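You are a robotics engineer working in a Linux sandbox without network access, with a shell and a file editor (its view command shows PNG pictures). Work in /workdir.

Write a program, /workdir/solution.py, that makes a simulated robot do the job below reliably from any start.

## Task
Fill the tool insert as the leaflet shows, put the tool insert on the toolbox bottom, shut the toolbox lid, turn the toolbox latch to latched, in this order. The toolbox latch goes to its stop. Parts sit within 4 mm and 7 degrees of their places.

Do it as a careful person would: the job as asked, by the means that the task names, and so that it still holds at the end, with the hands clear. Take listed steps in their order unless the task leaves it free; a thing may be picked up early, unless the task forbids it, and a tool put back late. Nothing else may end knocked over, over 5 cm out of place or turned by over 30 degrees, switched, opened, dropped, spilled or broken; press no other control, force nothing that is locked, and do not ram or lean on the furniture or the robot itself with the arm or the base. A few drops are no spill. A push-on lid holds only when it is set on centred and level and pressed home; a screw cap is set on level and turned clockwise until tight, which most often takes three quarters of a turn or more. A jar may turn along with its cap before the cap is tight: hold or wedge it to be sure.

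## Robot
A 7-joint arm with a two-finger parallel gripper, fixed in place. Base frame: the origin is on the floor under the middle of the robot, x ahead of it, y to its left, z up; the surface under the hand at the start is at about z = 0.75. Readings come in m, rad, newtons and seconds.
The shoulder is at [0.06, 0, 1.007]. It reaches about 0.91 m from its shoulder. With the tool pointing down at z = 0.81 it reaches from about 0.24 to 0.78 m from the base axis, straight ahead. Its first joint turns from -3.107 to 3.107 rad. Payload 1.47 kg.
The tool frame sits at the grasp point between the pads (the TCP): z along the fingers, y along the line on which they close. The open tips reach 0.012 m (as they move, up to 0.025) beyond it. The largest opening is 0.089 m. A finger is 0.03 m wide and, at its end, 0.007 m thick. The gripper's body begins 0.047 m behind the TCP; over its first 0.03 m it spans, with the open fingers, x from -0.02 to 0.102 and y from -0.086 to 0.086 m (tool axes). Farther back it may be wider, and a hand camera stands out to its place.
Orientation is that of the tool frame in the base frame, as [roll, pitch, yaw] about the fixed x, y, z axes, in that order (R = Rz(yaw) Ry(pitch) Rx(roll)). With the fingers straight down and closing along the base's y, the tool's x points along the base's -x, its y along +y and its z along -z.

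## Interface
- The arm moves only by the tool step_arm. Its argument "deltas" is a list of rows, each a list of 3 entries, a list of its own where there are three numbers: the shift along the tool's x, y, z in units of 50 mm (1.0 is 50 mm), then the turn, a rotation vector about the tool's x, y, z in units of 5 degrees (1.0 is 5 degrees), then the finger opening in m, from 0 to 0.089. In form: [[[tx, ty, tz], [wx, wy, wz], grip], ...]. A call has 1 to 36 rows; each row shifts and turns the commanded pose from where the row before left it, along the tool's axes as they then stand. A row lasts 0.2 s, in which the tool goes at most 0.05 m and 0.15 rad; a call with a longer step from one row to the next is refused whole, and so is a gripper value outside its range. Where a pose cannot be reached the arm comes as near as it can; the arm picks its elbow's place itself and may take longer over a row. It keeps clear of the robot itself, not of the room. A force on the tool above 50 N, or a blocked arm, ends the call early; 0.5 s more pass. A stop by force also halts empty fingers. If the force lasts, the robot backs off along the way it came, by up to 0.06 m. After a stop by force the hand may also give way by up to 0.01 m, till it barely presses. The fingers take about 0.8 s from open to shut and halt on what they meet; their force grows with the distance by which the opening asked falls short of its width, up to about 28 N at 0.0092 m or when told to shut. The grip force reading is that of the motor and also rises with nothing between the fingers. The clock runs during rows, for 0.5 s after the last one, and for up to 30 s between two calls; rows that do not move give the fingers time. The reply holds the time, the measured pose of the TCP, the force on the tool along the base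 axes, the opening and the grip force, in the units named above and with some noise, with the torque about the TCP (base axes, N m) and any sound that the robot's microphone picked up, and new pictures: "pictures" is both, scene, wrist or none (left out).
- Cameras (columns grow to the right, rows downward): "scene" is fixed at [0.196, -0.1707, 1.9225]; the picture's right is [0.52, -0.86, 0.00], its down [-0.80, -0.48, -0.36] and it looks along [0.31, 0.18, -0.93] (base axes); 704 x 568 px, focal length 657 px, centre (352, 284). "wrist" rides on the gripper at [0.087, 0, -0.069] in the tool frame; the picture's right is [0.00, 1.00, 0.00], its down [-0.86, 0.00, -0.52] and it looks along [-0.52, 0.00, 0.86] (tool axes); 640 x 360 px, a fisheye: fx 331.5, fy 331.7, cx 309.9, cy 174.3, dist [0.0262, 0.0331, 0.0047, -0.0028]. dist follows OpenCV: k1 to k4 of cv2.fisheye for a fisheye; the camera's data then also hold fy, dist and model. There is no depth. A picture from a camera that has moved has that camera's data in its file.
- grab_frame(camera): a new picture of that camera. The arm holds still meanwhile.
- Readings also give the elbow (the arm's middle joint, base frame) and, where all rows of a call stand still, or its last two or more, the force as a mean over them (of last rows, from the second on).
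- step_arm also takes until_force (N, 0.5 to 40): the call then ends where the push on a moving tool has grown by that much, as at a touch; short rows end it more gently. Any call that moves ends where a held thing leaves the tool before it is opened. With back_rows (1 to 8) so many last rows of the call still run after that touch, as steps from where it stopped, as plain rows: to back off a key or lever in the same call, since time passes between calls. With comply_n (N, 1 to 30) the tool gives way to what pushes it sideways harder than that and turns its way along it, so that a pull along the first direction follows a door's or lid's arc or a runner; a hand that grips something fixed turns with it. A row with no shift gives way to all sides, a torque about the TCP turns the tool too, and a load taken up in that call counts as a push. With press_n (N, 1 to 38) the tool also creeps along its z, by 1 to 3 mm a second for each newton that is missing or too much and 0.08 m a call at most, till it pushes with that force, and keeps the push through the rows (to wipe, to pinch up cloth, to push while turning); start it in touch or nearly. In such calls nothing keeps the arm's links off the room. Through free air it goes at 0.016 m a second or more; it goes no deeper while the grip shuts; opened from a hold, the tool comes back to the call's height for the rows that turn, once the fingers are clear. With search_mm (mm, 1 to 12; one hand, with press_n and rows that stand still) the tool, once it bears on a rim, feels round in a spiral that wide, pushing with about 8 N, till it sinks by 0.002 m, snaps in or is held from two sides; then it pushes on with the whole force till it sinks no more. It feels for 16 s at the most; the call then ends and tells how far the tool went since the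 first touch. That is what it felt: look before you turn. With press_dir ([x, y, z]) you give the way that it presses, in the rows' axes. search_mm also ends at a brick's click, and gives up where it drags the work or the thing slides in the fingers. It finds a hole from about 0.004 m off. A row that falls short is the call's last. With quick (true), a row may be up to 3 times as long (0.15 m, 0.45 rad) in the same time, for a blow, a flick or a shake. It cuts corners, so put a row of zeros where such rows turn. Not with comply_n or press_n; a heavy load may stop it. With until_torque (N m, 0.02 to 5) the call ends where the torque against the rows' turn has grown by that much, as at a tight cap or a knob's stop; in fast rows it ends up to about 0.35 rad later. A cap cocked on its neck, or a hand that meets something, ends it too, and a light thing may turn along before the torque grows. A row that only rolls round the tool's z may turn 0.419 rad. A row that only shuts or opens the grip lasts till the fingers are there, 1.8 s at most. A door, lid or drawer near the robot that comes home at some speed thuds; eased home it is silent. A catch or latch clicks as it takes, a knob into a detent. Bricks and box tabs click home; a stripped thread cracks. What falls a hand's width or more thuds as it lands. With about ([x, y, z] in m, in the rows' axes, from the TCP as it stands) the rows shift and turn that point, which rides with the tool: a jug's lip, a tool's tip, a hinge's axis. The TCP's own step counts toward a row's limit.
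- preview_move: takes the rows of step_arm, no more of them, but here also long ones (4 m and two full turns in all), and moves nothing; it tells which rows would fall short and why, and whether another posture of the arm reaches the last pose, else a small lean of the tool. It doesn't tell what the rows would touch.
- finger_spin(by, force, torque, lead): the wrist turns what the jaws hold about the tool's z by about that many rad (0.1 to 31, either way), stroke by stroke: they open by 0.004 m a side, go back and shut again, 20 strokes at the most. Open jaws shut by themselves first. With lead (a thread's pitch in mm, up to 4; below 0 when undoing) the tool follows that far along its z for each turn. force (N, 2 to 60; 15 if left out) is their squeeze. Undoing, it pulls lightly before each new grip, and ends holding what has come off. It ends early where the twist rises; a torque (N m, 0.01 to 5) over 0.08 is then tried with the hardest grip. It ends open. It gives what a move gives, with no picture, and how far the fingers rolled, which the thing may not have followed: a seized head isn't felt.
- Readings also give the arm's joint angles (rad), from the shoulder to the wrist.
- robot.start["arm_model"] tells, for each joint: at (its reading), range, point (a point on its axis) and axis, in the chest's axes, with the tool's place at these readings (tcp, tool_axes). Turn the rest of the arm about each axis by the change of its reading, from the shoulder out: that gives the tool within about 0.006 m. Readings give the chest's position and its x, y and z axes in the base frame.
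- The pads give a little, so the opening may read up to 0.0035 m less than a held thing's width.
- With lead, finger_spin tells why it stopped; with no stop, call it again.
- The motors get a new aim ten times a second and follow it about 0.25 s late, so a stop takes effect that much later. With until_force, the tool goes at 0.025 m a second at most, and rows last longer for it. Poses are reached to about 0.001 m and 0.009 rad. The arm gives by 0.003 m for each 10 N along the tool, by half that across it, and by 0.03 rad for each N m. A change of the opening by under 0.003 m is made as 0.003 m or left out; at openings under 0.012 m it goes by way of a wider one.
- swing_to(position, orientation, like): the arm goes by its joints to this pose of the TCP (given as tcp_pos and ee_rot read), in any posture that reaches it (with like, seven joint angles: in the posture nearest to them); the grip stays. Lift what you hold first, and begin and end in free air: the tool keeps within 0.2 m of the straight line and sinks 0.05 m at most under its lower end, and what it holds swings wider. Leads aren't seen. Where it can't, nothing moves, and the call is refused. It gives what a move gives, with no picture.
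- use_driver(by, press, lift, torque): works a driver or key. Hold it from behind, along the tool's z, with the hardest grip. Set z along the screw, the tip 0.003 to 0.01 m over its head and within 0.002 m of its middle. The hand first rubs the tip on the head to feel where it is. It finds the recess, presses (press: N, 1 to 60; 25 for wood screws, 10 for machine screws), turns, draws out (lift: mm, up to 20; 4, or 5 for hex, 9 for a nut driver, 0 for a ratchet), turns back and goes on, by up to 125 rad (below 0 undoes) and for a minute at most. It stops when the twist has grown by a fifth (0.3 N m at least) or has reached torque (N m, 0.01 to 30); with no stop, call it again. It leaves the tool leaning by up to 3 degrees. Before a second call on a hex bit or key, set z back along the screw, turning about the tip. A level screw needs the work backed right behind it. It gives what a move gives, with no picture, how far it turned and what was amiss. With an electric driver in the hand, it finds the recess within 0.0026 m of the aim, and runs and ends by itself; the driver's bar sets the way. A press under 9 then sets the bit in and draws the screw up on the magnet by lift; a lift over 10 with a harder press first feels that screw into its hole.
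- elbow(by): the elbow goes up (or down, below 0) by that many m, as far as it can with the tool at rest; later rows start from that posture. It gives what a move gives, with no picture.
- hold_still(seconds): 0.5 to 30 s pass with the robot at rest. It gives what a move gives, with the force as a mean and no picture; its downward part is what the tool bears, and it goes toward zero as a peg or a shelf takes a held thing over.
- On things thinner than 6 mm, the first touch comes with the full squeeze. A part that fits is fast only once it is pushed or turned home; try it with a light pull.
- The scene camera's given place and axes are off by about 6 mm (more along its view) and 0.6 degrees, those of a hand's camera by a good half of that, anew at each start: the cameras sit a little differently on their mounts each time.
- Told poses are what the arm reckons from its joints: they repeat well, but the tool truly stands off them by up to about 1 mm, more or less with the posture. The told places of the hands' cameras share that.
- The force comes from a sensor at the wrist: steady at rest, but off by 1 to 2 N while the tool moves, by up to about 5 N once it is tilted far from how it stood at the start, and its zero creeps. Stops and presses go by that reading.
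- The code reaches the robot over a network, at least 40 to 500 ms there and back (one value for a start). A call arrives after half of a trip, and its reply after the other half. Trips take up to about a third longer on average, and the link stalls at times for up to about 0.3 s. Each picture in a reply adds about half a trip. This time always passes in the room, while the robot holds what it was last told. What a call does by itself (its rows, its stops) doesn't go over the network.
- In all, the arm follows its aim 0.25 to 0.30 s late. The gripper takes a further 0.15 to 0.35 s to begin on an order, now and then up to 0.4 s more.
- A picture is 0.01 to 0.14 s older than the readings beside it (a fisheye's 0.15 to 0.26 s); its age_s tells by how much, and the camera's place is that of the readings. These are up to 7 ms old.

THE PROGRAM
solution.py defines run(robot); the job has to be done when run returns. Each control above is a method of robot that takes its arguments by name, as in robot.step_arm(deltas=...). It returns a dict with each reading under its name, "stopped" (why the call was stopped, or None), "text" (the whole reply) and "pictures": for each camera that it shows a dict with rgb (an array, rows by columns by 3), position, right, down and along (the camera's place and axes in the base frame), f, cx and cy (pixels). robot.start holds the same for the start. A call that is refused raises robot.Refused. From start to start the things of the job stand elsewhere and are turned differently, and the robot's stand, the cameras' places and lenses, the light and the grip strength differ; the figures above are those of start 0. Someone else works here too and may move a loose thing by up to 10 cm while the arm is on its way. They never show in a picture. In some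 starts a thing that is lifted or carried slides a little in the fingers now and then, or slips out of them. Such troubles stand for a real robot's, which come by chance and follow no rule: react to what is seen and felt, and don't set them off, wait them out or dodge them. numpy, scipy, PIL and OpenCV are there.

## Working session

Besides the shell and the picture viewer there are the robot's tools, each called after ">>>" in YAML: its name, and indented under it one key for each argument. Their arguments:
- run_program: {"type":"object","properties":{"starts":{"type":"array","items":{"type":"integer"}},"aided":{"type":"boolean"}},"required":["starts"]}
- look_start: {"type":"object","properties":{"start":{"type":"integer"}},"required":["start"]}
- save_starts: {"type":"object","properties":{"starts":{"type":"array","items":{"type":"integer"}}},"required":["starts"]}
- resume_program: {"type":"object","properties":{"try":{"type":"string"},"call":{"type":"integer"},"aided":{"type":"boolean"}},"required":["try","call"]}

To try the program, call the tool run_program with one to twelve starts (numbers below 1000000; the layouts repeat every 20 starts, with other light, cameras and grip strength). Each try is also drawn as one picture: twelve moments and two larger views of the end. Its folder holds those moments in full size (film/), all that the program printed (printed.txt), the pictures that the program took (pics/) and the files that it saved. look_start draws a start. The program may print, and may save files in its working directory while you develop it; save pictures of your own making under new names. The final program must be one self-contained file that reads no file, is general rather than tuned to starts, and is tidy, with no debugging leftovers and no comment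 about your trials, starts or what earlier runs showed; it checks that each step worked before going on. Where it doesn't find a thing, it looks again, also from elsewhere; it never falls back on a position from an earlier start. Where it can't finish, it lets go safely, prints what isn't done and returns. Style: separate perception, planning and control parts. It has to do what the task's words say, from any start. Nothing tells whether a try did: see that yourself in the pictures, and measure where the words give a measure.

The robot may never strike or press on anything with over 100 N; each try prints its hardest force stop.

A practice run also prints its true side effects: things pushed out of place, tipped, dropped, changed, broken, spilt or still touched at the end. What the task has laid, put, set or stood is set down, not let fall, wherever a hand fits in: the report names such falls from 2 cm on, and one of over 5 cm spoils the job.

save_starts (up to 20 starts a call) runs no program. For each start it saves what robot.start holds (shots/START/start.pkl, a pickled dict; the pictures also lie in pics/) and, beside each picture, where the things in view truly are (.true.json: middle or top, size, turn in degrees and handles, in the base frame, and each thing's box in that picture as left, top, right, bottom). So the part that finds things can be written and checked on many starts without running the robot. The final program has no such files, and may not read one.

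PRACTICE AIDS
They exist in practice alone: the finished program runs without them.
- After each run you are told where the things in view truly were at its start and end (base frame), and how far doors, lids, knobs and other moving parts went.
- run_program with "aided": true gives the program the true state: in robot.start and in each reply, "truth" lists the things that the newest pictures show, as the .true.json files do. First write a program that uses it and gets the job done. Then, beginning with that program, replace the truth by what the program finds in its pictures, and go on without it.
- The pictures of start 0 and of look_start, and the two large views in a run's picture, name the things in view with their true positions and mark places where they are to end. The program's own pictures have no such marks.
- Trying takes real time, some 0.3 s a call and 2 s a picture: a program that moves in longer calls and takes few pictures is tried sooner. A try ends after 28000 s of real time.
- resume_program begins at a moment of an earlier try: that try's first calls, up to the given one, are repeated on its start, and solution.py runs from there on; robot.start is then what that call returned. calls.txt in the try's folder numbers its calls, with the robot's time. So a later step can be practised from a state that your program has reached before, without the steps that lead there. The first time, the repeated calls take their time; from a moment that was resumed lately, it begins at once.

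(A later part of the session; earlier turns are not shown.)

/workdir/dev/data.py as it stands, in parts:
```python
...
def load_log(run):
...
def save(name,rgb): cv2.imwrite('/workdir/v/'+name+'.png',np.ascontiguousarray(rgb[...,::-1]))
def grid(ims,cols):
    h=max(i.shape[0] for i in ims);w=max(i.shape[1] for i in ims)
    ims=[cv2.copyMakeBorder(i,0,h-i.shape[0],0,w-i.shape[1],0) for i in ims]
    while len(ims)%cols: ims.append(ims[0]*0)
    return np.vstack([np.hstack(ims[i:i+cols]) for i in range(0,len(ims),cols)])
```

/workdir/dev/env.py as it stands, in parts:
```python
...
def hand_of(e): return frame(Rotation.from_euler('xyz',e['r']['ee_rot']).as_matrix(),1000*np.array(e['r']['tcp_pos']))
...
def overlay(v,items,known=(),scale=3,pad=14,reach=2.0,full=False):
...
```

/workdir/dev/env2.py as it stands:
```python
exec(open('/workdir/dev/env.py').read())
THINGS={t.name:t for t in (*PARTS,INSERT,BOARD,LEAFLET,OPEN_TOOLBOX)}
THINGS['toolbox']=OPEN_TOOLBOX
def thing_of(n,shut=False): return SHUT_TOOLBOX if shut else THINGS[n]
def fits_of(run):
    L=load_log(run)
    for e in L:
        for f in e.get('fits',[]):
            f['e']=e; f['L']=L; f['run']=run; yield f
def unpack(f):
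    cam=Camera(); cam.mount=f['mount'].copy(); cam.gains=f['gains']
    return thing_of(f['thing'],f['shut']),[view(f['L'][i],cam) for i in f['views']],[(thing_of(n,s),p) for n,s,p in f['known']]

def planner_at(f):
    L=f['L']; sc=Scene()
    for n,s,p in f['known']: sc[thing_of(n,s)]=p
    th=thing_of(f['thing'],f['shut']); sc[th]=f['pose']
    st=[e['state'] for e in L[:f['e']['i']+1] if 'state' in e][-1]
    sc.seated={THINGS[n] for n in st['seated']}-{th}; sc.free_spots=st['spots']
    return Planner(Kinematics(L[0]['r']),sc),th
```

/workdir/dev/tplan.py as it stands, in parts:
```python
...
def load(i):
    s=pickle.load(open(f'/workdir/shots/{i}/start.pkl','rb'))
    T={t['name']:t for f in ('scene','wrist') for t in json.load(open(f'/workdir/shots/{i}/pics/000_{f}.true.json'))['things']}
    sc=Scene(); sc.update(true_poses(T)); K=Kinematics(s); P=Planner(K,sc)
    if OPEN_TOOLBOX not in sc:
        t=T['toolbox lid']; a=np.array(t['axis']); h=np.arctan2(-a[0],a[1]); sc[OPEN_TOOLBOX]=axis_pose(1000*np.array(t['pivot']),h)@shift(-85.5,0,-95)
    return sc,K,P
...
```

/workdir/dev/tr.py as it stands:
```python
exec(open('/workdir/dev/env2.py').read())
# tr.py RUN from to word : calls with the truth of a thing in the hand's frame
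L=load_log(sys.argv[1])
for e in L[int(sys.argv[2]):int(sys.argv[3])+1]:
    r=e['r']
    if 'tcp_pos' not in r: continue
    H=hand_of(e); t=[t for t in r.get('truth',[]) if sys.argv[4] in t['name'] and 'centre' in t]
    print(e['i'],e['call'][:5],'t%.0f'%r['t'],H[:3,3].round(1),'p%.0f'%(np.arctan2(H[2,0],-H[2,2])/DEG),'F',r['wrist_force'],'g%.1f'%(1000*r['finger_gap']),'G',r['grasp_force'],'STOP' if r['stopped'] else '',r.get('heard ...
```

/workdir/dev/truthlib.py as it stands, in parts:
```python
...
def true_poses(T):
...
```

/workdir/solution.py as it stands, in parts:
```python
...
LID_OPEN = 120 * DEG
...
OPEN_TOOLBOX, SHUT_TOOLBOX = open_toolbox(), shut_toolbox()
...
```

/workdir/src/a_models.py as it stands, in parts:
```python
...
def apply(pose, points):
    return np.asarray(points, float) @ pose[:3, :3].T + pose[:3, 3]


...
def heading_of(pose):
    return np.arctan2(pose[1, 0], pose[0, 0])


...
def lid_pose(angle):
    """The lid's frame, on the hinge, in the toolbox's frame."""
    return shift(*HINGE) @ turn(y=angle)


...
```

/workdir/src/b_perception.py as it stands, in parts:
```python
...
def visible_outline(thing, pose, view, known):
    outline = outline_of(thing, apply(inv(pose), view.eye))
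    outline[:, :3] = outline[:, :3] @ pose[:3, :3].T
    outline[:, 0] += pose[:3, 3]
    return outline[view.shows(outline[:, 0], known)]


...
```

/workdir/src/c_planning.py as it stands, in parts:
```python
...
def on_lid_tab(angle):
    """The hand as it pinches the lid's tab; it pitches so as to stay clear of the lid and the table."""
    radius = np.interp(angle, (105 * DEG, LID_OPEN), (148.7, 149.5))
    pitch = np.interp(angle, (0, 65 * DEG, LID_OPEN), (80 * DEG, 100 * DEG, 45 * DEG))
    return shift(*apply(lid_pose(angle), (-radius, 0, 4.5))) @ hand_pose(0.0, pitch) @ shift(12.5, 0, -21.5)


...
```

```bash
cd /workdir; for s in 72 63 66 78; do echo "--- $s"; grep -v '^   #' runs/020_start$s/p.txt | grep -B5 -A3 'SETBACK' | cut -c1-130; done
```

```text
--- 72
  fit track_i tool inser ok [80] c0.69 s0.0 [ 0.3 -0.7 -0.3  0.3  0.1  0. ]
== put  @302 tool insert
  fit track_i tool inser ok [84] c0.71 s0.0 [ 0.1  0.1  0.  -0.3  0.1  0. ]
  fit fit_amo tool inser ok [84] c0.71 s0.0 [ 0.1  0.1  0.  -0.3  0.1  0. ]
  fit keep_up open toolb FAIL
!! SETBACK the open toolbox isn't where it was @304
== put_aside  @304 tool insert
== back_off  @304 tool insert
== put  @304 tool insert
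--- 63
== find open toolbox @298 
  fit locate open toolb ok [78 81] c0.68 s1.3 [ 0.2  1.7 -0.  -0.  -0.   0.3]
== lead open toolbox   @302 
   preview every row is in reach
  fit keep_up open toolb ok [89] c0.93 s0.0 [-1.4  0.   0.  -0.  -0.   0.2]
!! SETBACK the hand was stopped on its way @311
  fit locate shut toolb FAIL [27 40] c0.01 s2.4 [ 0.5  1.9 -0.  -0.  -0.   0.6]
  detect shut toolb NONE 0.4s
== shut_lid  @317 
== find open toolbox @317 
  fit locate open toolb ok [84 95] c0.69 s1.5 [ 1.8 -1.6  0.  -0.  -0.  -0.9]
== lead open toolbox   @321 
   preview every row is in reach
  fit keep_up open toolb ok [90] c0.97 s0.0 [-1.3 -0.2  0.   0.  -0.   0.2]
!! SETBACK the hand was stopped on its way @330
  fit locate shut toolb FAIL [52 60] c0.00 s2.5 [ 3.8  0.7  0.   0.  -0.  -1.2]
  detect shut toolb NONE 0.4s
== shut_lid  @338 
--- 66
== find open toolbox @319 
  fit locate open toolb ok [79 83] c0.68 s0.8 [ 0.8  0.2  0.   0.  -0.   0.4]
== lead open toolbox   @323 
   preview every row is in reach
  fit keep_up open toolb ok [92] c0.95 s0.0 [-1.  -0.3  0.   0.  -0.  -0.1]
!! SETBACK the hand was stopped on its way @332
  fit locate shut toolb FAIL [29 39] c0.00 s2.1 [ 2.  -1.2 -0.   0.   0.  -0.1]
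  detect shut toolb NONE 0.3s
== shut_lid  @336 
--- 78
  fit track_i white sock ok [81] c0.00 s0.0 [ 0.1  0.2  0.3  0.1 -0.3 -0. ]
  fit fit_amo white sock ok [81] c0.00 s0.0 [ 0.   0.2 -0.1  0.1 -0.2 -0. ]
  fit keep_up tool inser ok [64] c0.91 s0.0 [-1.7 -0.8 -0.   0.  -0.   0.2]
  fit track_i white sock ok [73] c0.03 s0.0 [ 0.   0.4 -0.3 -0.1  0.3 -0.1]
  fit fit_amo white sock ok [67] c0.04 s0.0 [-0.   0.3 -0.2  0.  -1.1 -0.1]
!! SETBACK the white socket didn't go down over its peg @260
== back_off  @260 white socket
== find tool insert @261 white socket
  fit locate tool inser FAIL [76 32] c0.62 s2.6 [ 5.8  4.   0.  -0.   0.  -0.7]
```

```bash
cd /workdir; python dev/tr.py 020_start63 302 312 'lid' | sed 's/array//g' | cut -c1-150; python dev/tr.py 020_start63 325 331 'lid' | sed 's/array//g' | cut -c1-150;  python dev/tr.py 020_start66 327 333 'lid' | sed 's/array//g' | cut -c1-150; python dev/tr.py 020_start78 251 262 'white' | sed 's/array//g' | cut -c1-170; python - <<'E'
exec(open('/workdir/dev/env2.py').read())
for run,ks in (('020_start63',(309,310,311,329,330)),('020_start66',(331,332)),('020_start78',(256,257,259))):
    L=load_log(run)
    for k in ks: print(run,k,len(L[k]['kw'].get('deltas',[])),L[k]['r']['stopped'],np.round(L[k]['r']['joint angles'],2).tolist(),[l for l in L[k]['r']['text'].split('\n') if 'short' in l or 'reach' in l][:2])
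E
```

```text
251 step_ t662 [689.  -76.  793.9] p0 F [-0.3, -0.2, 0.2] g15.6 G 27.6   (([690., -76., 771.]), ([-1. , -0.2, 22.9]), 0)
252 step_ t666 [689.4 -75.8 863.9] p0 F [-0.1, 0.0, -0.2] g15.6 G 27.6   (([690., -76., 841.]), ([-0.6, -0.3, 22.9]), 0)
253 swing t669 [631.6 -93.2 859.1] p-0 F [-0.4, -0.1, -0.4] g15.6 G 27.9   (([630., -93., 837.]), ([-1.3,  0.7, 22.1]), 1)
254 step_ t671 [631.7 -93.2 859.2] p-0 F [-0.4, -0.1, -0.4] g15.6 G 27.7   (([630., -93., 837.]), ([-1.3,  0.8, 22.2]), 1)
255 step_ t674 [631.1 -93.2 812.1] p-2 F [-0.3, -0.1, -0.1] g15.6 G 28.3   (([629., -92., 789.]), ([-1.6,  0.3, 23.2]), 2)
256 step_ t676 [631.1 -93.3 812.6] p-2 F [-0.3, -0.1, -0.1] g15.6 G 27.9   (([629., -92., 790.]), ([-1.7,  0.3, 22.7]), 2)
257 step_ t679 [629.3 -92.7 800.8] p-1 F [-0.3, -0.2, -0.1] g15.6 G 27.8   (([627., -92., 778.]), ([-1.7,  0.8, 22.8]), 2)
258 step_ t681 [630.3 -91.8 798.6] p-1 F [-0.9, -0.2, 0.8] g15.6 G 28.5 STOP  (([628., -91., 776.]), ([-1.8,  0.7, 22.7]), 2)
259 step_ t682 [630.5 -91.8 798.6] p-1 F [-0.7, -0.2, 0.4] g15.6 G 27.9   (([628., -91., 776.]), ([-1.9,  0.8, 22.7]), 2)
260 step_ t700 [626.6 -96.7 796.6] p-1 F [2.2, 0.3, 6.1] g15.6 G 27.9   (([624., -96., 774.]), ([-2. ,  0.7, 22.7]), 2)
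261 step_ t704 [623.5 -97.3 859.7] p-2 F [-0.2, -0.5, -0.2] g15.6 G 28.2   (([621., -97., 837.]), ([-1.5,  1. , 22.8]), 2)
262 swing t705 [623.8 -97.2 909.9] p-2 F [0.2, -0.2, -0.2] g15.6 G 28.1   (([622., -96., 888.]), ([-1.5, -0.2, 22. ]), 2)
020_start63 309 36 stopped in row 19: the held thing left the tool; the commanded pose is now the measured one [1.7, 1.01, -1.1, 2.29, 0.52, -0.94, 0.63] []
020_start63 310 4 None [1.7, 1.01, -1.1, 2.29, 0.52, -0.94, 0.63] []
020_start63 311 5 None [1.81, 0.96, -1.1, 2.42, 0.56, -0.98, 0.6] []
020_start63 329 4 None [1.64, 0.78, -1.15, 2.19, 0.19, -0.58, 0.6] []
020_start63 330 5 None [1.81, 0.71, -1.25, 2.32, 0.24, -0.59, 0.55] []
020_start66 331 4 None [1.36, 0.67, -1.09, 2.0, -0.55, -0.57, 1.0] []
020_start66 332 5 None [1.53, 0.57, -1.22, 2.16, -0.53, -0.58, 0.92] []
020_start78 256 3 None [-0.17, 0.56, -0.0, 1.72, 0.02, 0.88, 0.45] []
020_start78 257 10 None [-0.16, 0.57, -0.0, 1.75, 0.02, 0.84, 0.45] []
020_start78 259 3 None [-0.16, 0.58, -0.0, 1.74, 0.02, 0.84, 0.45] []Traceback (most recent call last):
  File "/workdir/dev/tr.py", line 8, in <module>
    print(e['i'],e['call'][:5],'t%.0f'%r['t'],H[:3,3].round(1),'p%.0f'%(np.arctan2(H[2,0],-H[2,2])/DEG),'F',r['wrist_force'],'g%.1f'%(1000*r['finger_gap']),'G',r['grasp_force'],'STOP' if r['stopped'] else '',r.get('heard') or '',*[(np.round(1000*np.array(x['centre'])),apply(inv(H),1000*np.array(x['centre'])).round(1),x['tilt']) for x in t[:1]])
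                                                                                                                                                                                                                                                                                                                               ~^^^^^^^^
KeyError: 'tilt'
Traceback (most recent call last):
  File "/workdir/dev/tr.py", line 8, in <module>
    print(e['i'],e['call'][:5],'t%.0f'%r['t'],H[:3,3].round(1),'p%.0f'%(np.arctan2(H[2,0],-H[2,2])/DEG),'F',r['wrist_force'],'g%.1f'%(1000*r['finger_gap']),'G',r['grasp_force'],'STOP' if r['stopped'] else '',r.get('heard') or '',*[(np.round(1000*np.array(x['centre'])),apply(inv(H),1000*np.array(x['centre'])).round(1),x['tilt']) for x in t[:1]])
                                                                                                                                                                                                                                                                                                                               ~^^^^^^^^
KeyError: 'tilt'
Traceback (most recent call last):
  File "/workdir/dev/tr.py", line 8, in <module>
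    print(e['i'],e['call'][:5],'t%.0f'%r['t'],H[:3,3].round(1),'p%.0f'%(np.arctan2(H[2,0],-H[2,2])/DEG),'F',r['wrist_force'],'g%.1f'%(1000*r['finger_gap']),'G',r['grasp_force'],'STOP' if r['stopped'] else '',r.get('heard') or '',*[(np.round(1000*np.array(x['centre'])),apply(inv(H),1000*np.array(x['centre'])).round(1),x['tilt']) for x in t[:1]])
                                                                                                                                                                                                                                                                                                                               ~^^^^^^^^
KeyError: 'tilt'
```

```bash
cd /workdir; sed -i "s/x\['tilt'\]) for x/x.get('tilt',x.get('angle'))) for x/" dev/tr.py; python - <<'E'
exec(open('/workdir/dev/env2.py').read())
import glob
for run in sorted(glob.glob('/workdir/runs/019_*')+glob.glob('/workdir/runs/020_*')):
    run=os.path.basename(run); L=load_log(run)
    for e in L:
        if e['tag'].startswith('lead open') and e['call']=='step_arm' and len(e['kw']['deltas'])==36 or (e['tag'].startswith('lead open') and e['call']=='step_arm' and len(e['kw']['deltas'])>14):
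            r=e['r']; p=L[e['i']-1]['r']
            print(run[4:],e['i'],len(e['kw']['deltas']),'gap %.1f->%.1f'%(1000*p['finger_gap'],1000*r['finger_gap']),'G',p['grasp_force'],r['grasp_force'],'F',r['wrist_force'],(r['stopped'] or '')[:52],r.get('heard') or '')
E
```

```text
start60 305 36 gap 34.0->34.0 G 17.9 17.8 F [-2.4, 2.2, 0.1]  
start60 306 20 gap 34.0->34.0 G 17.8 18.1 F [-0.3, 1.0, -1.7]  
start61 320 36 gap 34.0->34.0 G 16.9 17.1 F [-2.5, 0.0, 0.6]  
start61 321 20 gap 34.0->34.0 G 17.1 16.6 F [-0.4, -0.2, -0.8]  
start65 415 36 gap 33.9->33.9 G 17.3 16.5 F [-1.3, 4.1, -0.6]  
start65 416 20 gap 33.9->33.9 G 16.5 16.6 F [-2.8, -0.6, 7.6]  
start69 477 36 gap 33.8->33.8 G 16.8 16.8 F [-1.0, 1.1, 0.4]  
start69 478 20 gap 33.8->33.8 G 16.8 15.9 F [-0.3, -0.6, -0.5]  
start70 301 36 gap 33.9->33.9 G 16.5 16.7 F [-1.4, 0.3, -0.4]  
start70 302 20 gap 33.9->33.9 G 16.7 16.7 F [0.1, 0.2, -1.2]  
start71 600 36 gap 34.0->34.0 G 17.6 18.6 F [-0.1, 0.4, 2.3]  
start71 601 20 gap 34.0->34.0 G 18.6 17.2 F [-0.2, 0.3, 1.2]  
start73 336 36 gap 34.0->34.0 G 16.5 16.5 F [-1.5, -1.6, 1.1]  
start73 337 20 gap 34.0->34.0 G 16.5 17.0 F [-0.2, -0.2, 0.2]  
start74 363 36 gap 34.0->34.0 G 16.7 16.8 F [-0.2, 1.7, 0.2]  
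start74 364 20 gap 34.0->34.0 G 16.8 16.3 F [-0.1, -0.3, 2.3]  
start76 350 36 gap 34.1->34.1 G 16.7 16.6 F [-0.4, 0.9, -0.9]  
start76 351 20 gap 34.1->34.1 G 16.6 16.4 F [0.2, -0.1, -2.0]  
start62 365 36 gap 34.0->34.0 G 18.1 18.7 F [-1.1, -2.3, 0.6]  
start62 366 20 gap 34.0->34.0 G 18.7 18.4 F [-1.1, -2.3, 1.9]  
start63 309 36 gap 32.8->31.3 G 16.9 0.1 F [-1.1, -0.2, -0.3] stopped in row 19: the held thing left the tool; the 
start63 328 36 gap 32.8->30.9 G 17.4 0.0 F [-0.9, 0.0, 0.0] stopped in row 13: the held thing left the tool; the 
start63 349 36 gap 34.0->34.0 G 16.4 16.2 F [-3.3, -0.4, 0.6]  
start63 350 20 gap 34.0->34.0 G 16.2 16.4 F [-1.5, -0.3, -0.6]  
start64 417 36 gap 34.0->34.0 G 16.2 16.4 F [-1.2, -1.4, 1.4]  
start64 418 20 gap 34.0->34.0 G 16.4 16.7 F [-0.2, -0.2, 0.3]  
start66 330 36 gap 33.3->30.7 G 17.9 0.0 F [-0.9, 0.0, 0.0] stopped in row 10: the held thing left the tool; the 
start66 347 36 gap 34.0->34.0 G 16.4 16.1 F [-3.0, -1.5, 1.4]  
start66 348 20 gap 34.0->34.0 G 16.1 16.5 F [-0.9, 0.2, -0.8]  thud
start68 328 36 gap 33.9->33.9 G 16.4 17.0 F [-0.7, 2.1, 1.9]  
start68 329 20 gap 33.9->33.9 G 17.0 16.4 F [0.5, 1.5, 1.0]  
start71 358 36 gap 34.0->34.0 G 18.2 17.2 F [-0.5, 0.6, 2.1]  
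start71 359 20 gap 34.0->34.0 G 17.2 18.0 F [-0.2, -0.6, 0.9]  
start72 359 36 gap 34.0->34.0 G 16.7 17.1 F [-3.4, -0.3, 1.1]  
start72 360 20 gap 34.0->34.0 G 17.1 16.8 F [-0.6, -0.2, -0.9]  
start77 312 36 gap 34.0->34.0 G 16.6 16.8 F [0.3, 0.6, 0.6]  
start77 313 20 gap 34.0->34.0 G 16.8 17.1 F [0.5, 1.3, 0.0]  
start78 329 36 gap 34.0->34.0 G 16.6 17.0 F [-0.5, 1.9, 2.0]  
start78 330 20 gap 34.0->34.0 G 17.0 16.3 F [-1.3, 1.8, 1.1]  
start79 383 36 gap 34.0->34.0 G 18.1 18.0 F [-2.3, 1.5, -0.1]  
start79 384 20 gap 34.0->34.0 G 18.0 18.2 F [-0.6, 1.0, -0.6]  
```

```bash
cd /workdir; cat > dev/lt.py <<'E'
exec(open('/workdir/dev/env2.py').read())
import glob
N=on_lid_tab(LID_OPEN)
for run in sys.argv[1:]:
    run=os.path.basename(run); L=load_log(run)
    for e in L:
        if e['tag'].startswith('lead open') and e['call']=='step_arm' and len(e['kw']['deltas'])==36:
            i=e['i']; H=hand_of(L[i-2]); H1=hand_of(L[i-1]); T=L[i-1]['truth']; B=true_poses(T)[OPEN_TOOLBOX]
            lid=1000*np.array(T['toolbox lid']['centre'])
            f=[f for x in L[:i] for f in x.get('fits',[])][-1]; Lf=B@lid_pose(LID_OPEN)
            corner=lambda H,F: apply(inv(F),apply(H,(-12.5,0,21.5)))
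            print(run[4:],i,'gap %.1f'%(1000*L[i-1]['r']['finger_gap']),'true lid frame',corner(H,Lf).round(1),corner(H1,Lf).round(1),'est',corner(H,f['pose']@lid_pose(LID_OPEN)).round(1),'box est-true',apply(inv(B),f['pose'][:3,3]).round(1),'F',L[i-2]['r']['wrist_force'],L[i-1]['r']['wrist_force'],'STOP' if e['r']['stopped'] else '', T['toolbox lid'].get('angle'))
E
python dev/lt.py runs/019_* runs/020_*; python dev/see.py 020_start63 304 348 keep_up >/dev/null
```

```text
start60 305 gap 34.0 true lid frame [-149.7    1.3    5.2] [-149.4    0.9    4.4] est [-149.9    0.4    5.4] box est-true [-0.3 -0.8 -0. ] F [-0.3, 0.8, -1.2] [-0.2, 1.0, -1.1]  None
start61 320 gap 34.0 true lid frame [-148.9    2.     3.1] [-149.2    1.8    2.9] est [-149.7    0.6    4.3] box est-true [-1.4  0.1  0. ] F [-0.5, 0.1, -0.6] [-0.5, 0.0, -0.6]  None
start65 415 gap 33.9 true lid frame [-149.7   -0.5    6.2] [-150.    -0.7    6.3] est [-149.2    0.8    5.4] box est-true [1.  0.8 0. ] F [-0.4, 1.6, 0.3] [0.1, 2.3, 0.2]  None
start69 477 gap 33.8 true lid frame [-149.2   -0.4    4.3] [-149.5   -0.4    4.2] est [-149.6   -0.     5. ] box est-true [-0.8 -0.1  0. ] F [-0.6, -0.4, 0.5] [-0.2, -0.1, 0.3]  None
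start70 301 gap 33.9 true lid frame [-148.8    0.5    4.1] [-149.    -0.     4.2] est [-149.3    0.7    5. ] box est-true [-1.   1.3  0. ] F [0.1, -0.3, -0.4] [0.6, -0.7, -0.6]  None
start71 600 gap 34.0 true lid frame [-149.8   -0.     4.3] [-150.1    0.4    3.7] est [-150.    -0.4    4.7] box est-true [-0.4 -0.2  0. ] F [0.5, 0.0, 1.4] [1.3, 0.4, 1.5]  None
start73 336 gap 34.0 true lid frame [-150.1   -0.3    4.3] [-150.6   -1.2    4.5] est [-149.7    0.6    3.6] box est-true [0.8 0.8 0. ] F [-0.3, 0.2, 0.8] [0.5, -1.5, 1.2]  None
start74 363 gap 34.0 true lid frame [-150.    -0.1    6.1] [-150.    -0.1    6.1] est [-149.5   -0.5    5.3] box est-true [ 1.  -0.5  0. ] F [0.5, 0.1, -0.3] [0.7, 0.2, 0.2]  None
start76 350 gap 34.1 true lid frame [-149.5   -1.5    4.2] [-149.9   -1.     4. ] est [-149.6   -0.6    4.3] box est-true [-0.2 -1.9  0. ] F [0.5, 0.4, -0.9] [0.3, 0.7, -1.0]  None
start62 365 gap 34.0 true lid frame [-149.1   -1.6    5.1] [-149.2   -1.2    4.9] est [-149.2    0.2    5.2] box est-true [-0.1 -2.8  0. ] F [-0.6, -1.8, 0.3] [-0.9, -1.7, 0.6]  None
start63 309 gap 32.8 true lid frame [-151.7   -1.1    4.8] [-151.2    0.4    4.7] est [-151.2   -0.9    3.9] box est-true [ 1.  -0.2 -0. ] F [-0.4, -1.5, 2.3] [-0.7, 1.0, 2.9] STOP None
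start63 328 gap 32.8 true lid frame [-150.     0.     3.4] [-149.     0.5    3.8] est [-150.    -0.4    3.5] box est-true [-0.1 -0.5 -0. ] F [-1.0, -0.8, 2.2] [-2.0, 0.3, 0.3] STOP None
start63 349 gap 34.0 true lid frame [-150.     1.4    5. ] [-150.2    1.4    4.4] est [-149.6   -0.2    4.4] box est-true [ 0.7  0.6 -0. ] F [-0.5, -0.5, 0.3] [0.2, -0.3, 0.0]  None
start64 417 gap 34.0 true lid frame [-149.4    0.6    4.1] [-149.6    0.4    4.1] est [-149.4   -0.2    4.1] box est-true [-0.   0.8  0. ] F [0.2, -0.4, 0.7] [-0.4, -0.5, 0.3]  None
start66 330 gap 33.3 true lid frame [-149.6    0.8    3.4] [-148.5    0.7    2.9] est [-149.9    0.7    3.9] box est-true [-0.6 -0.9  0. ] F [-1.0, 0.5, 2.7] [-1.8, -0.5, 0.7] STOP None
start66 347 gap 34.0 true lid frame [-149.3    0.4    5.2] [-149.4    0.5    5. ] est [-149.3    0.5    5.3] box est-true [-0.1 -1.2 -0. ] F [-0.8, 0.1, -0.3] [-0.6, 0.0, -0.5]  None
start68 328 gap 33.9 true lid frame [-149.5    0.5    3.1] [-149.8    0.8    3.1] est [-150.1    0.4    4.1] box est-true [-1.2 -1.5  0. ] F [0.2, 0.7, 1.5] [0.5, 1.1, 3.9]  None
start71 358 gap 34.0 true lid frame [-149.5    0.3    4.3] [-149.6    0.5    4. ] est [-149.8    0.3    4.7] box est-true [-0.6 -0.5 -0. ] F [0.6, -0.5, 1.2] [0.6, -0.7, 1.3]  None
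start72 359 gap 34.0 true lid frame [-149.6    0.1    5.8] [-149.7    0.3    5.6] est [-149.4   -0.5    5.5] box est-true [ 0.4  1.6 -0. ] F [-0.7, -0.5, -0.5] [-0.3, -0.2, -0.4]  None
start77 312 gap 34.0 true lid frame [-150.    -0.5    4.4] [-150.2   -0.1    4.2] est [-149.7    0.1    3.9] box est-true [ 0.6 -1.7 -0. ] F [0.6, 1.0, 0.3] [0.7, 1.3, 0.2]  None
start78 329 gap 34.0 true lid frame [-149.9    1.     3.2] [-150.2    0.8    3.2] est [-150.5    0.9    4.1] box est-true [-1.  -0.4 -0. ] F [0.2, 2.1, 2.3] [0.1, 2.3, 3.5]  None
start79 383 gap 34.0 true lid frame [-150.7    0.7    4.8] [-150.1    0.3    5. ] est [-150.3   -0.2    4.2] box est-true [0.8 0.1 0. ] F [0.3, 0.5, 0.0] [-0.2, 0.1, -0.2]  None
```

View /workdir/v/a.png

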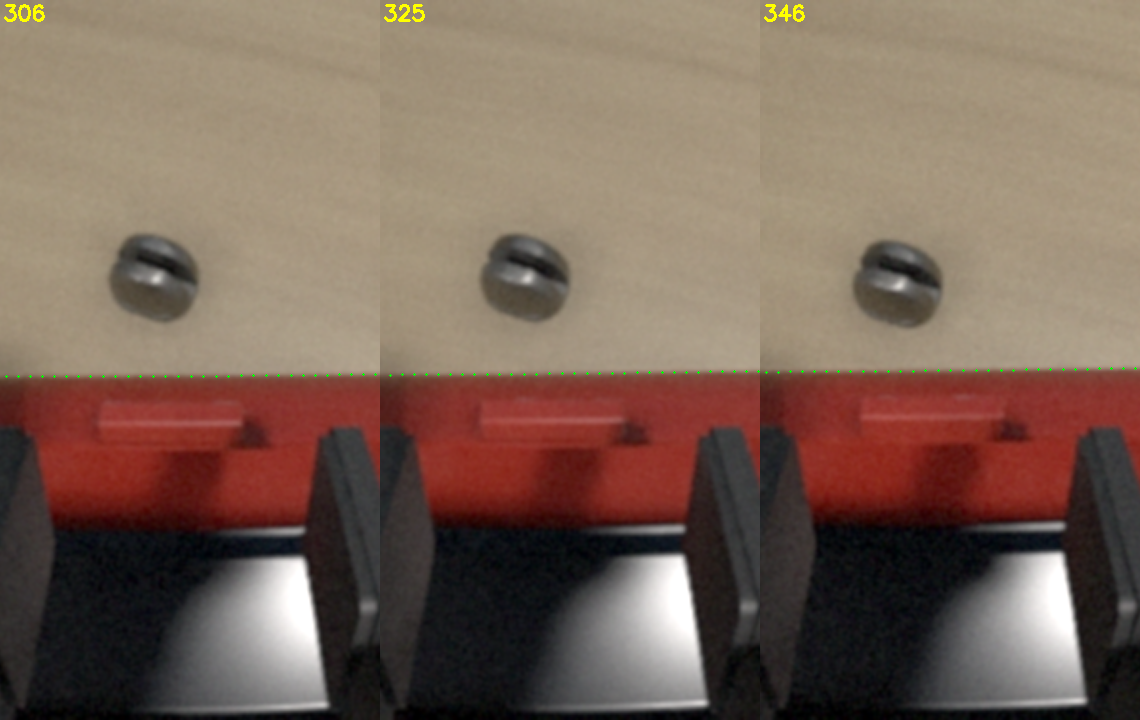

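```bash
cd /workdir; sed -n 305,311p runs/020_start63/calls.txt | cut -c1-150; cat > solution.py <<'E'
import pickle, numpy as np
from PIL import Image
def run(robot):
    L=pickle.load(open('/workdir/runs/020_start63/log.pkl','rb'))
    def shot(n,g):
        r=robot.step_arm(deltas=[[[0,0,0],[0,0,0],g]]*2,pictures='both')
        for c in ('wrist','scene'): Image.fromarray(r['pictures'][c]['rgb']).save(f'x{n}_{c}.png')
        print(n,r['tcp_pos'],r['wrist_force'],r['moment'],r['finger_gap'],r['grasp_force'],[(t['name'],t.get('centre'),t.get('turned_to',t.get('angle'))) for t in r.get('truth',[]) if 'lid' in t['name']])
    print(robot.start['tcp_pos'],L[306]['r']['tcp_pos'])
    robot.step_arm(**L[307]['kw']); shot(0,0.048)
    robot.step_arm(**L[308]['kw']); shot(1,0.031)
    D=L[309]['kw']['deltas']
    for n,(a,b) in enumerate(((0,6),(6,12),(12,18))):
        r=robot.step_arm(deltas=D[a:b],pictures='none'); print(r['stopped']); shot(2+n,0.031)
E
```

```text
305 811.5 s preview_move
306 812.7 s step_arm
307 816.1 s step_arm
308 818.1 s step_arm
309 822.5 s step_arm
310 824.4 s step_arm
311 826.0 s step_arm
```

>>> resume_program:
  try: "020_start63"
  call: 306
  aided: true

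```text
start 63: the program ran to its end; ended at 831 s after 10 calls; force stops 0; side effects: toolbox lid is still touched; picture: runs/021_start63/film.png
truly, at the start (base frame, m): tool insert middle [0.483, 0.042, 0.782], turned -57.0 degrees; big cross-head screwdriver middle [0.461, -0.176, 0.76], turned -68.0 degrees; mains tester screwdriver middle [0.545, -0.186, 0.756], turned -84.0 degrees; slim flat screwdriver middle [0.45, -0.411, 0.755], turned 95.0 degrees; slim cross-head screwdriver middle [0.611, -0.429, 0.755], turned 17.0 degrees; red wrench socket middle [0.698, 0.005, 0.771], turned -90.0 degrees; yellow wrench socket middle [0.642, 0.051, 0.771], turned -90.0 degrees; green wrench socket middle [0.667, -0.004, 0.771], turned -146.0 degrees; white wrench socket middle [0.655, -0.042, 0.771], turned -169.0 degrees; purple wrench socket middle [0.693, 0.036, 0.771], turned -134.0 degrees; pink wrench socket middle [0.627, 0.012, 0.771], turned -157.0 degrees; toolbox bottom top [0.551, 0.337, 0.754], turned -74.0 degrees; toolbox lid middle [0.691, 0.377, 0.897], turned to 120.0 degrees (shut 0.0, open 120.0); toolbox latch middle [0.487, 0.319, 0.81], turned to 160.0 degrees (shut 0.0, open 160.0)
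truly, at the end (base frame, m): tool insert middle [0.555, 0.335, 0.785], turned -75.0 degrees; big cross-head screwdriver middle [0.515, 0.355, 0.773], turned -75.0 degrees; mains tester screwdriver middle [0.548, 0.352, 0.772], turned 105.0 degrees; slim flat screwdriver middle [0.563, 0.38, 0.771], turned -75.0 degrees; slim cross-head screwdriver middle [0.589, 0.364, 0.771], turned 106.0 degrees; red wrench socket middle [0.605, 0.277, 0.77], turned -31.0 degrees; green wrench socket middle [0.542, 0.26, 0.77], turned -102.0 degrees; white wrench socket middle [0.613, 0.248, 0.77], turned 134.0 degrees; purple wrench socket middle [0.581, 0.239, 0.77], turned 171.0 degrees; pink wrench socket middle [0.549, 0.231, 0.77], turned -87.0 degrees; toolbox bottom top [0.552, 0.335, 0.754], turned -75.0 degrees; toolbox lid middle [0.644, 0.36, 0.924], turned to 77.6 degrees (shut 0.0, open 120.0); toolbox latch middle [0.488, 0.318, 0.81], turned to 160.0 degrees (shut 0.0, open 160.0); toolbox tray middle [0.611, 0.355, 0.877], turned to 77.6 degrees (shut 0.0, open 120.0); left tray link middle [0.553, 0.47, 0.856], turned to 77.6 degrees (shut 0.0, open 120.0); toolbox middle [0.56, 0.337, 0.797], turned -75.0 degrees
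truly, parts that move: toolbox lid turns from 0 (shut) to 120 (open) degrees: 120 at the start, 77.6 to 120 on the way, 77.6 at the end; toolbox latch turns from 0 (shut) to 160 (open) degrees: 160 at the start, 160 to 160 on the way, 160 at the end; right tray link turns from 0 (shut) to 120 (open) degrees: 120 at the start, 92.7 to 120 on the way, 92.7 at the end; toolbox tray turns from 0 (shut) to 120 (open) degrees: 120 at the start, 77.6 to 120 on the way, 77.6 at the end; tester flag label turns from 0 (shut) to 170 (open) degrees: 4 at the start, -9.7 to 4.1 on the way, -9.4 at the end; left tray link turns from 0 (shut) to 120 (open) degrees: 120 at the start, 77.6 to 120 on the way, 77.6 at the end
[0.6784, 0.3726, 1.0245] [0.6783, 0.3725, 1.0246]
0 [0.7042, 0.3803, 0.998] [-0.5, -1.1, 2.5] [0.02, -0.06, 0.04] 0.0481 0.3 [('toolbox lid', [0.695, 0.378, 0.895], None)]
1 [0.7034, 0.381, 0.9993] [-0.3, -0.1, 3.3] [0.05, -0.05, 0.06] 0.0332 15.8 [('toolbox lid', [0.695, 0.377, 0.895], None)]
None
2 [0.664, 0.3702, 1.0102] [0.4, 2.0, 3.0] [0.03, -0.1, 0.01] 0.0328 15.5 [('toolbox lid', [0.68, 0.373, 0.908], None)]
None
3 [0.6214, 0.357, 1.0114] [-0.5, 1.1, 2.3] [0.12, -0.09, 0.15] 0.0323 16.0 [('toolbox lid', [0.663, 0.366, 0.919], None)]
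None
4 [0.5811, 0.3449, 1.0009] [-0.2, -0.1, -4.0] [-0.01, 0.02, 0.01] 0.0323 16.0 [('toolbox lid', [0.644, 0.36, 0.924], None)]
```

```bash
cd /workdir; python - <<'E'
from PIL import Image
import numpy as np
ims=[Image.open(f'runs/021_start63/x{n}_wrist.png').crop((220,130,400,330)).resize((450,500),Image.BICUBIC) for n in (0,1,2,4)]
W=Image.new('RGB',(1800,500))
for i,im in enumerate(ims): W.paste(im,(450*i,0))
W.save('v/a.png')
E
```

```text
(no output)
```

View /workdir/v/a.png

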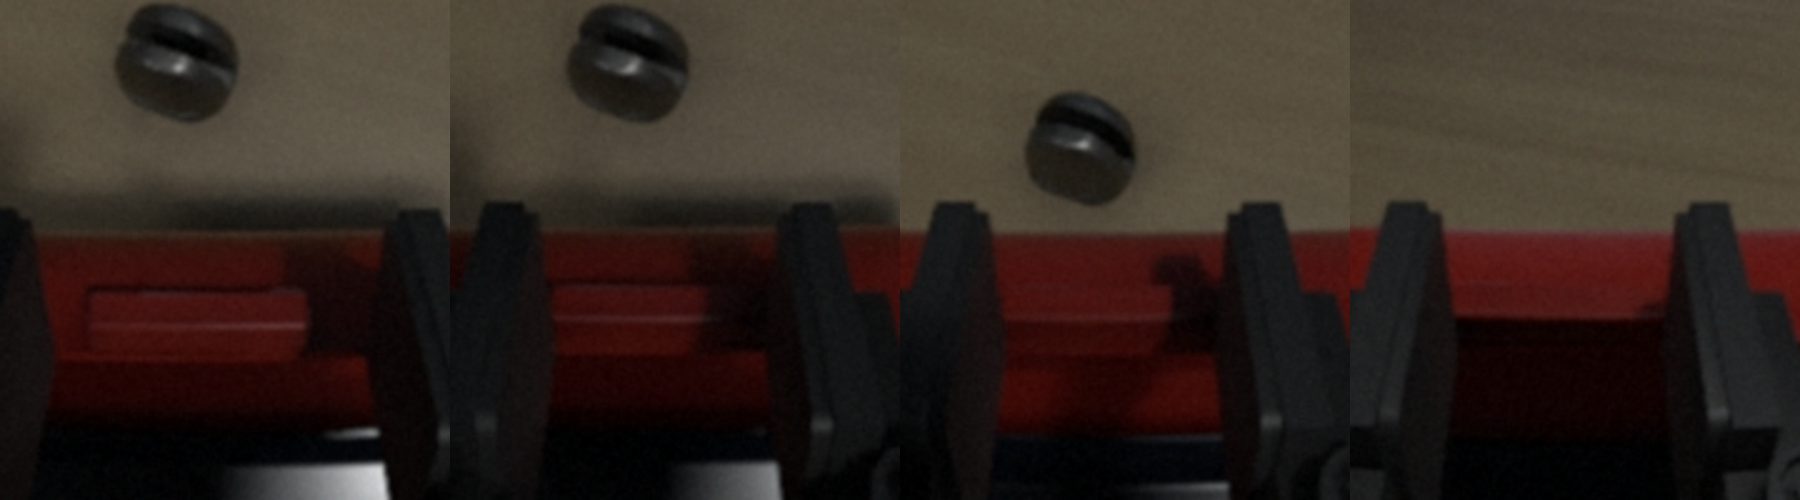

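```bash
cd /workdir; python - <<'E'
exec(open('/workdir/dev/env2.py').read())
ims=[]
for run,a,b in (('020_start78',225,268),('020_start72',303,304)):
  for f in fits_of(run):
    if a<=f['e']['i']<=b and f['who'] in('keep_up_with','locate') and f['thing'] in('tool insert','open toolbox'):
        th,V,K=unpack(f); T=true_poses(f['e']['truth']); p=f['pose'] if f['pose'] is not None else f['guess']
        print(f['e']['i'],f['who'][:6],f['ok'],np.round(f['support'] or 0,2),'peg est-true',(apply(p,(99.3,33,0))-apply(T[th],(99.3,33,0)))[:2],'true',T[th][:2,3],'%.0f'%(heading_of(T[th])/DEG),'n',[len(visible_outline(th,p,v,K)) for v in V])
        if f['e']['i'] in (254,256,304): ims.append(overlay(V[0],[(th,p)],K,scale=1,full=True))
save('a',grid(ims,3))
E
```

```text
232 keep_u True [0.85] peg est-true [-0.91 -0.51] true [532. -61.] -36 n [242]
234 keep_u True [0.73] peg est-true [-0.64 -0.22] true [532. -61.] -36 n [249]
239 keep_u True [0.85] peg est-true [-0.79 -0.52] true [532. -61.] -36 n [230]
254 keep_u True [0.9] peg est-true [-1.28  0.01] true [532. -61.] -36 n [215]
256 keep_u True [0.64] peg est-true [-3.02  0.8 ] true [532. -61.] -36 n [137]
267 locate False [0.76 0.32] peg est-true [-1.82  2.11] true [538. -62.] -37 n [281, 283]
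304 keep_u False 0 peg est-true [0.93 1.77] true [637. 342.] -19 n [5]
```

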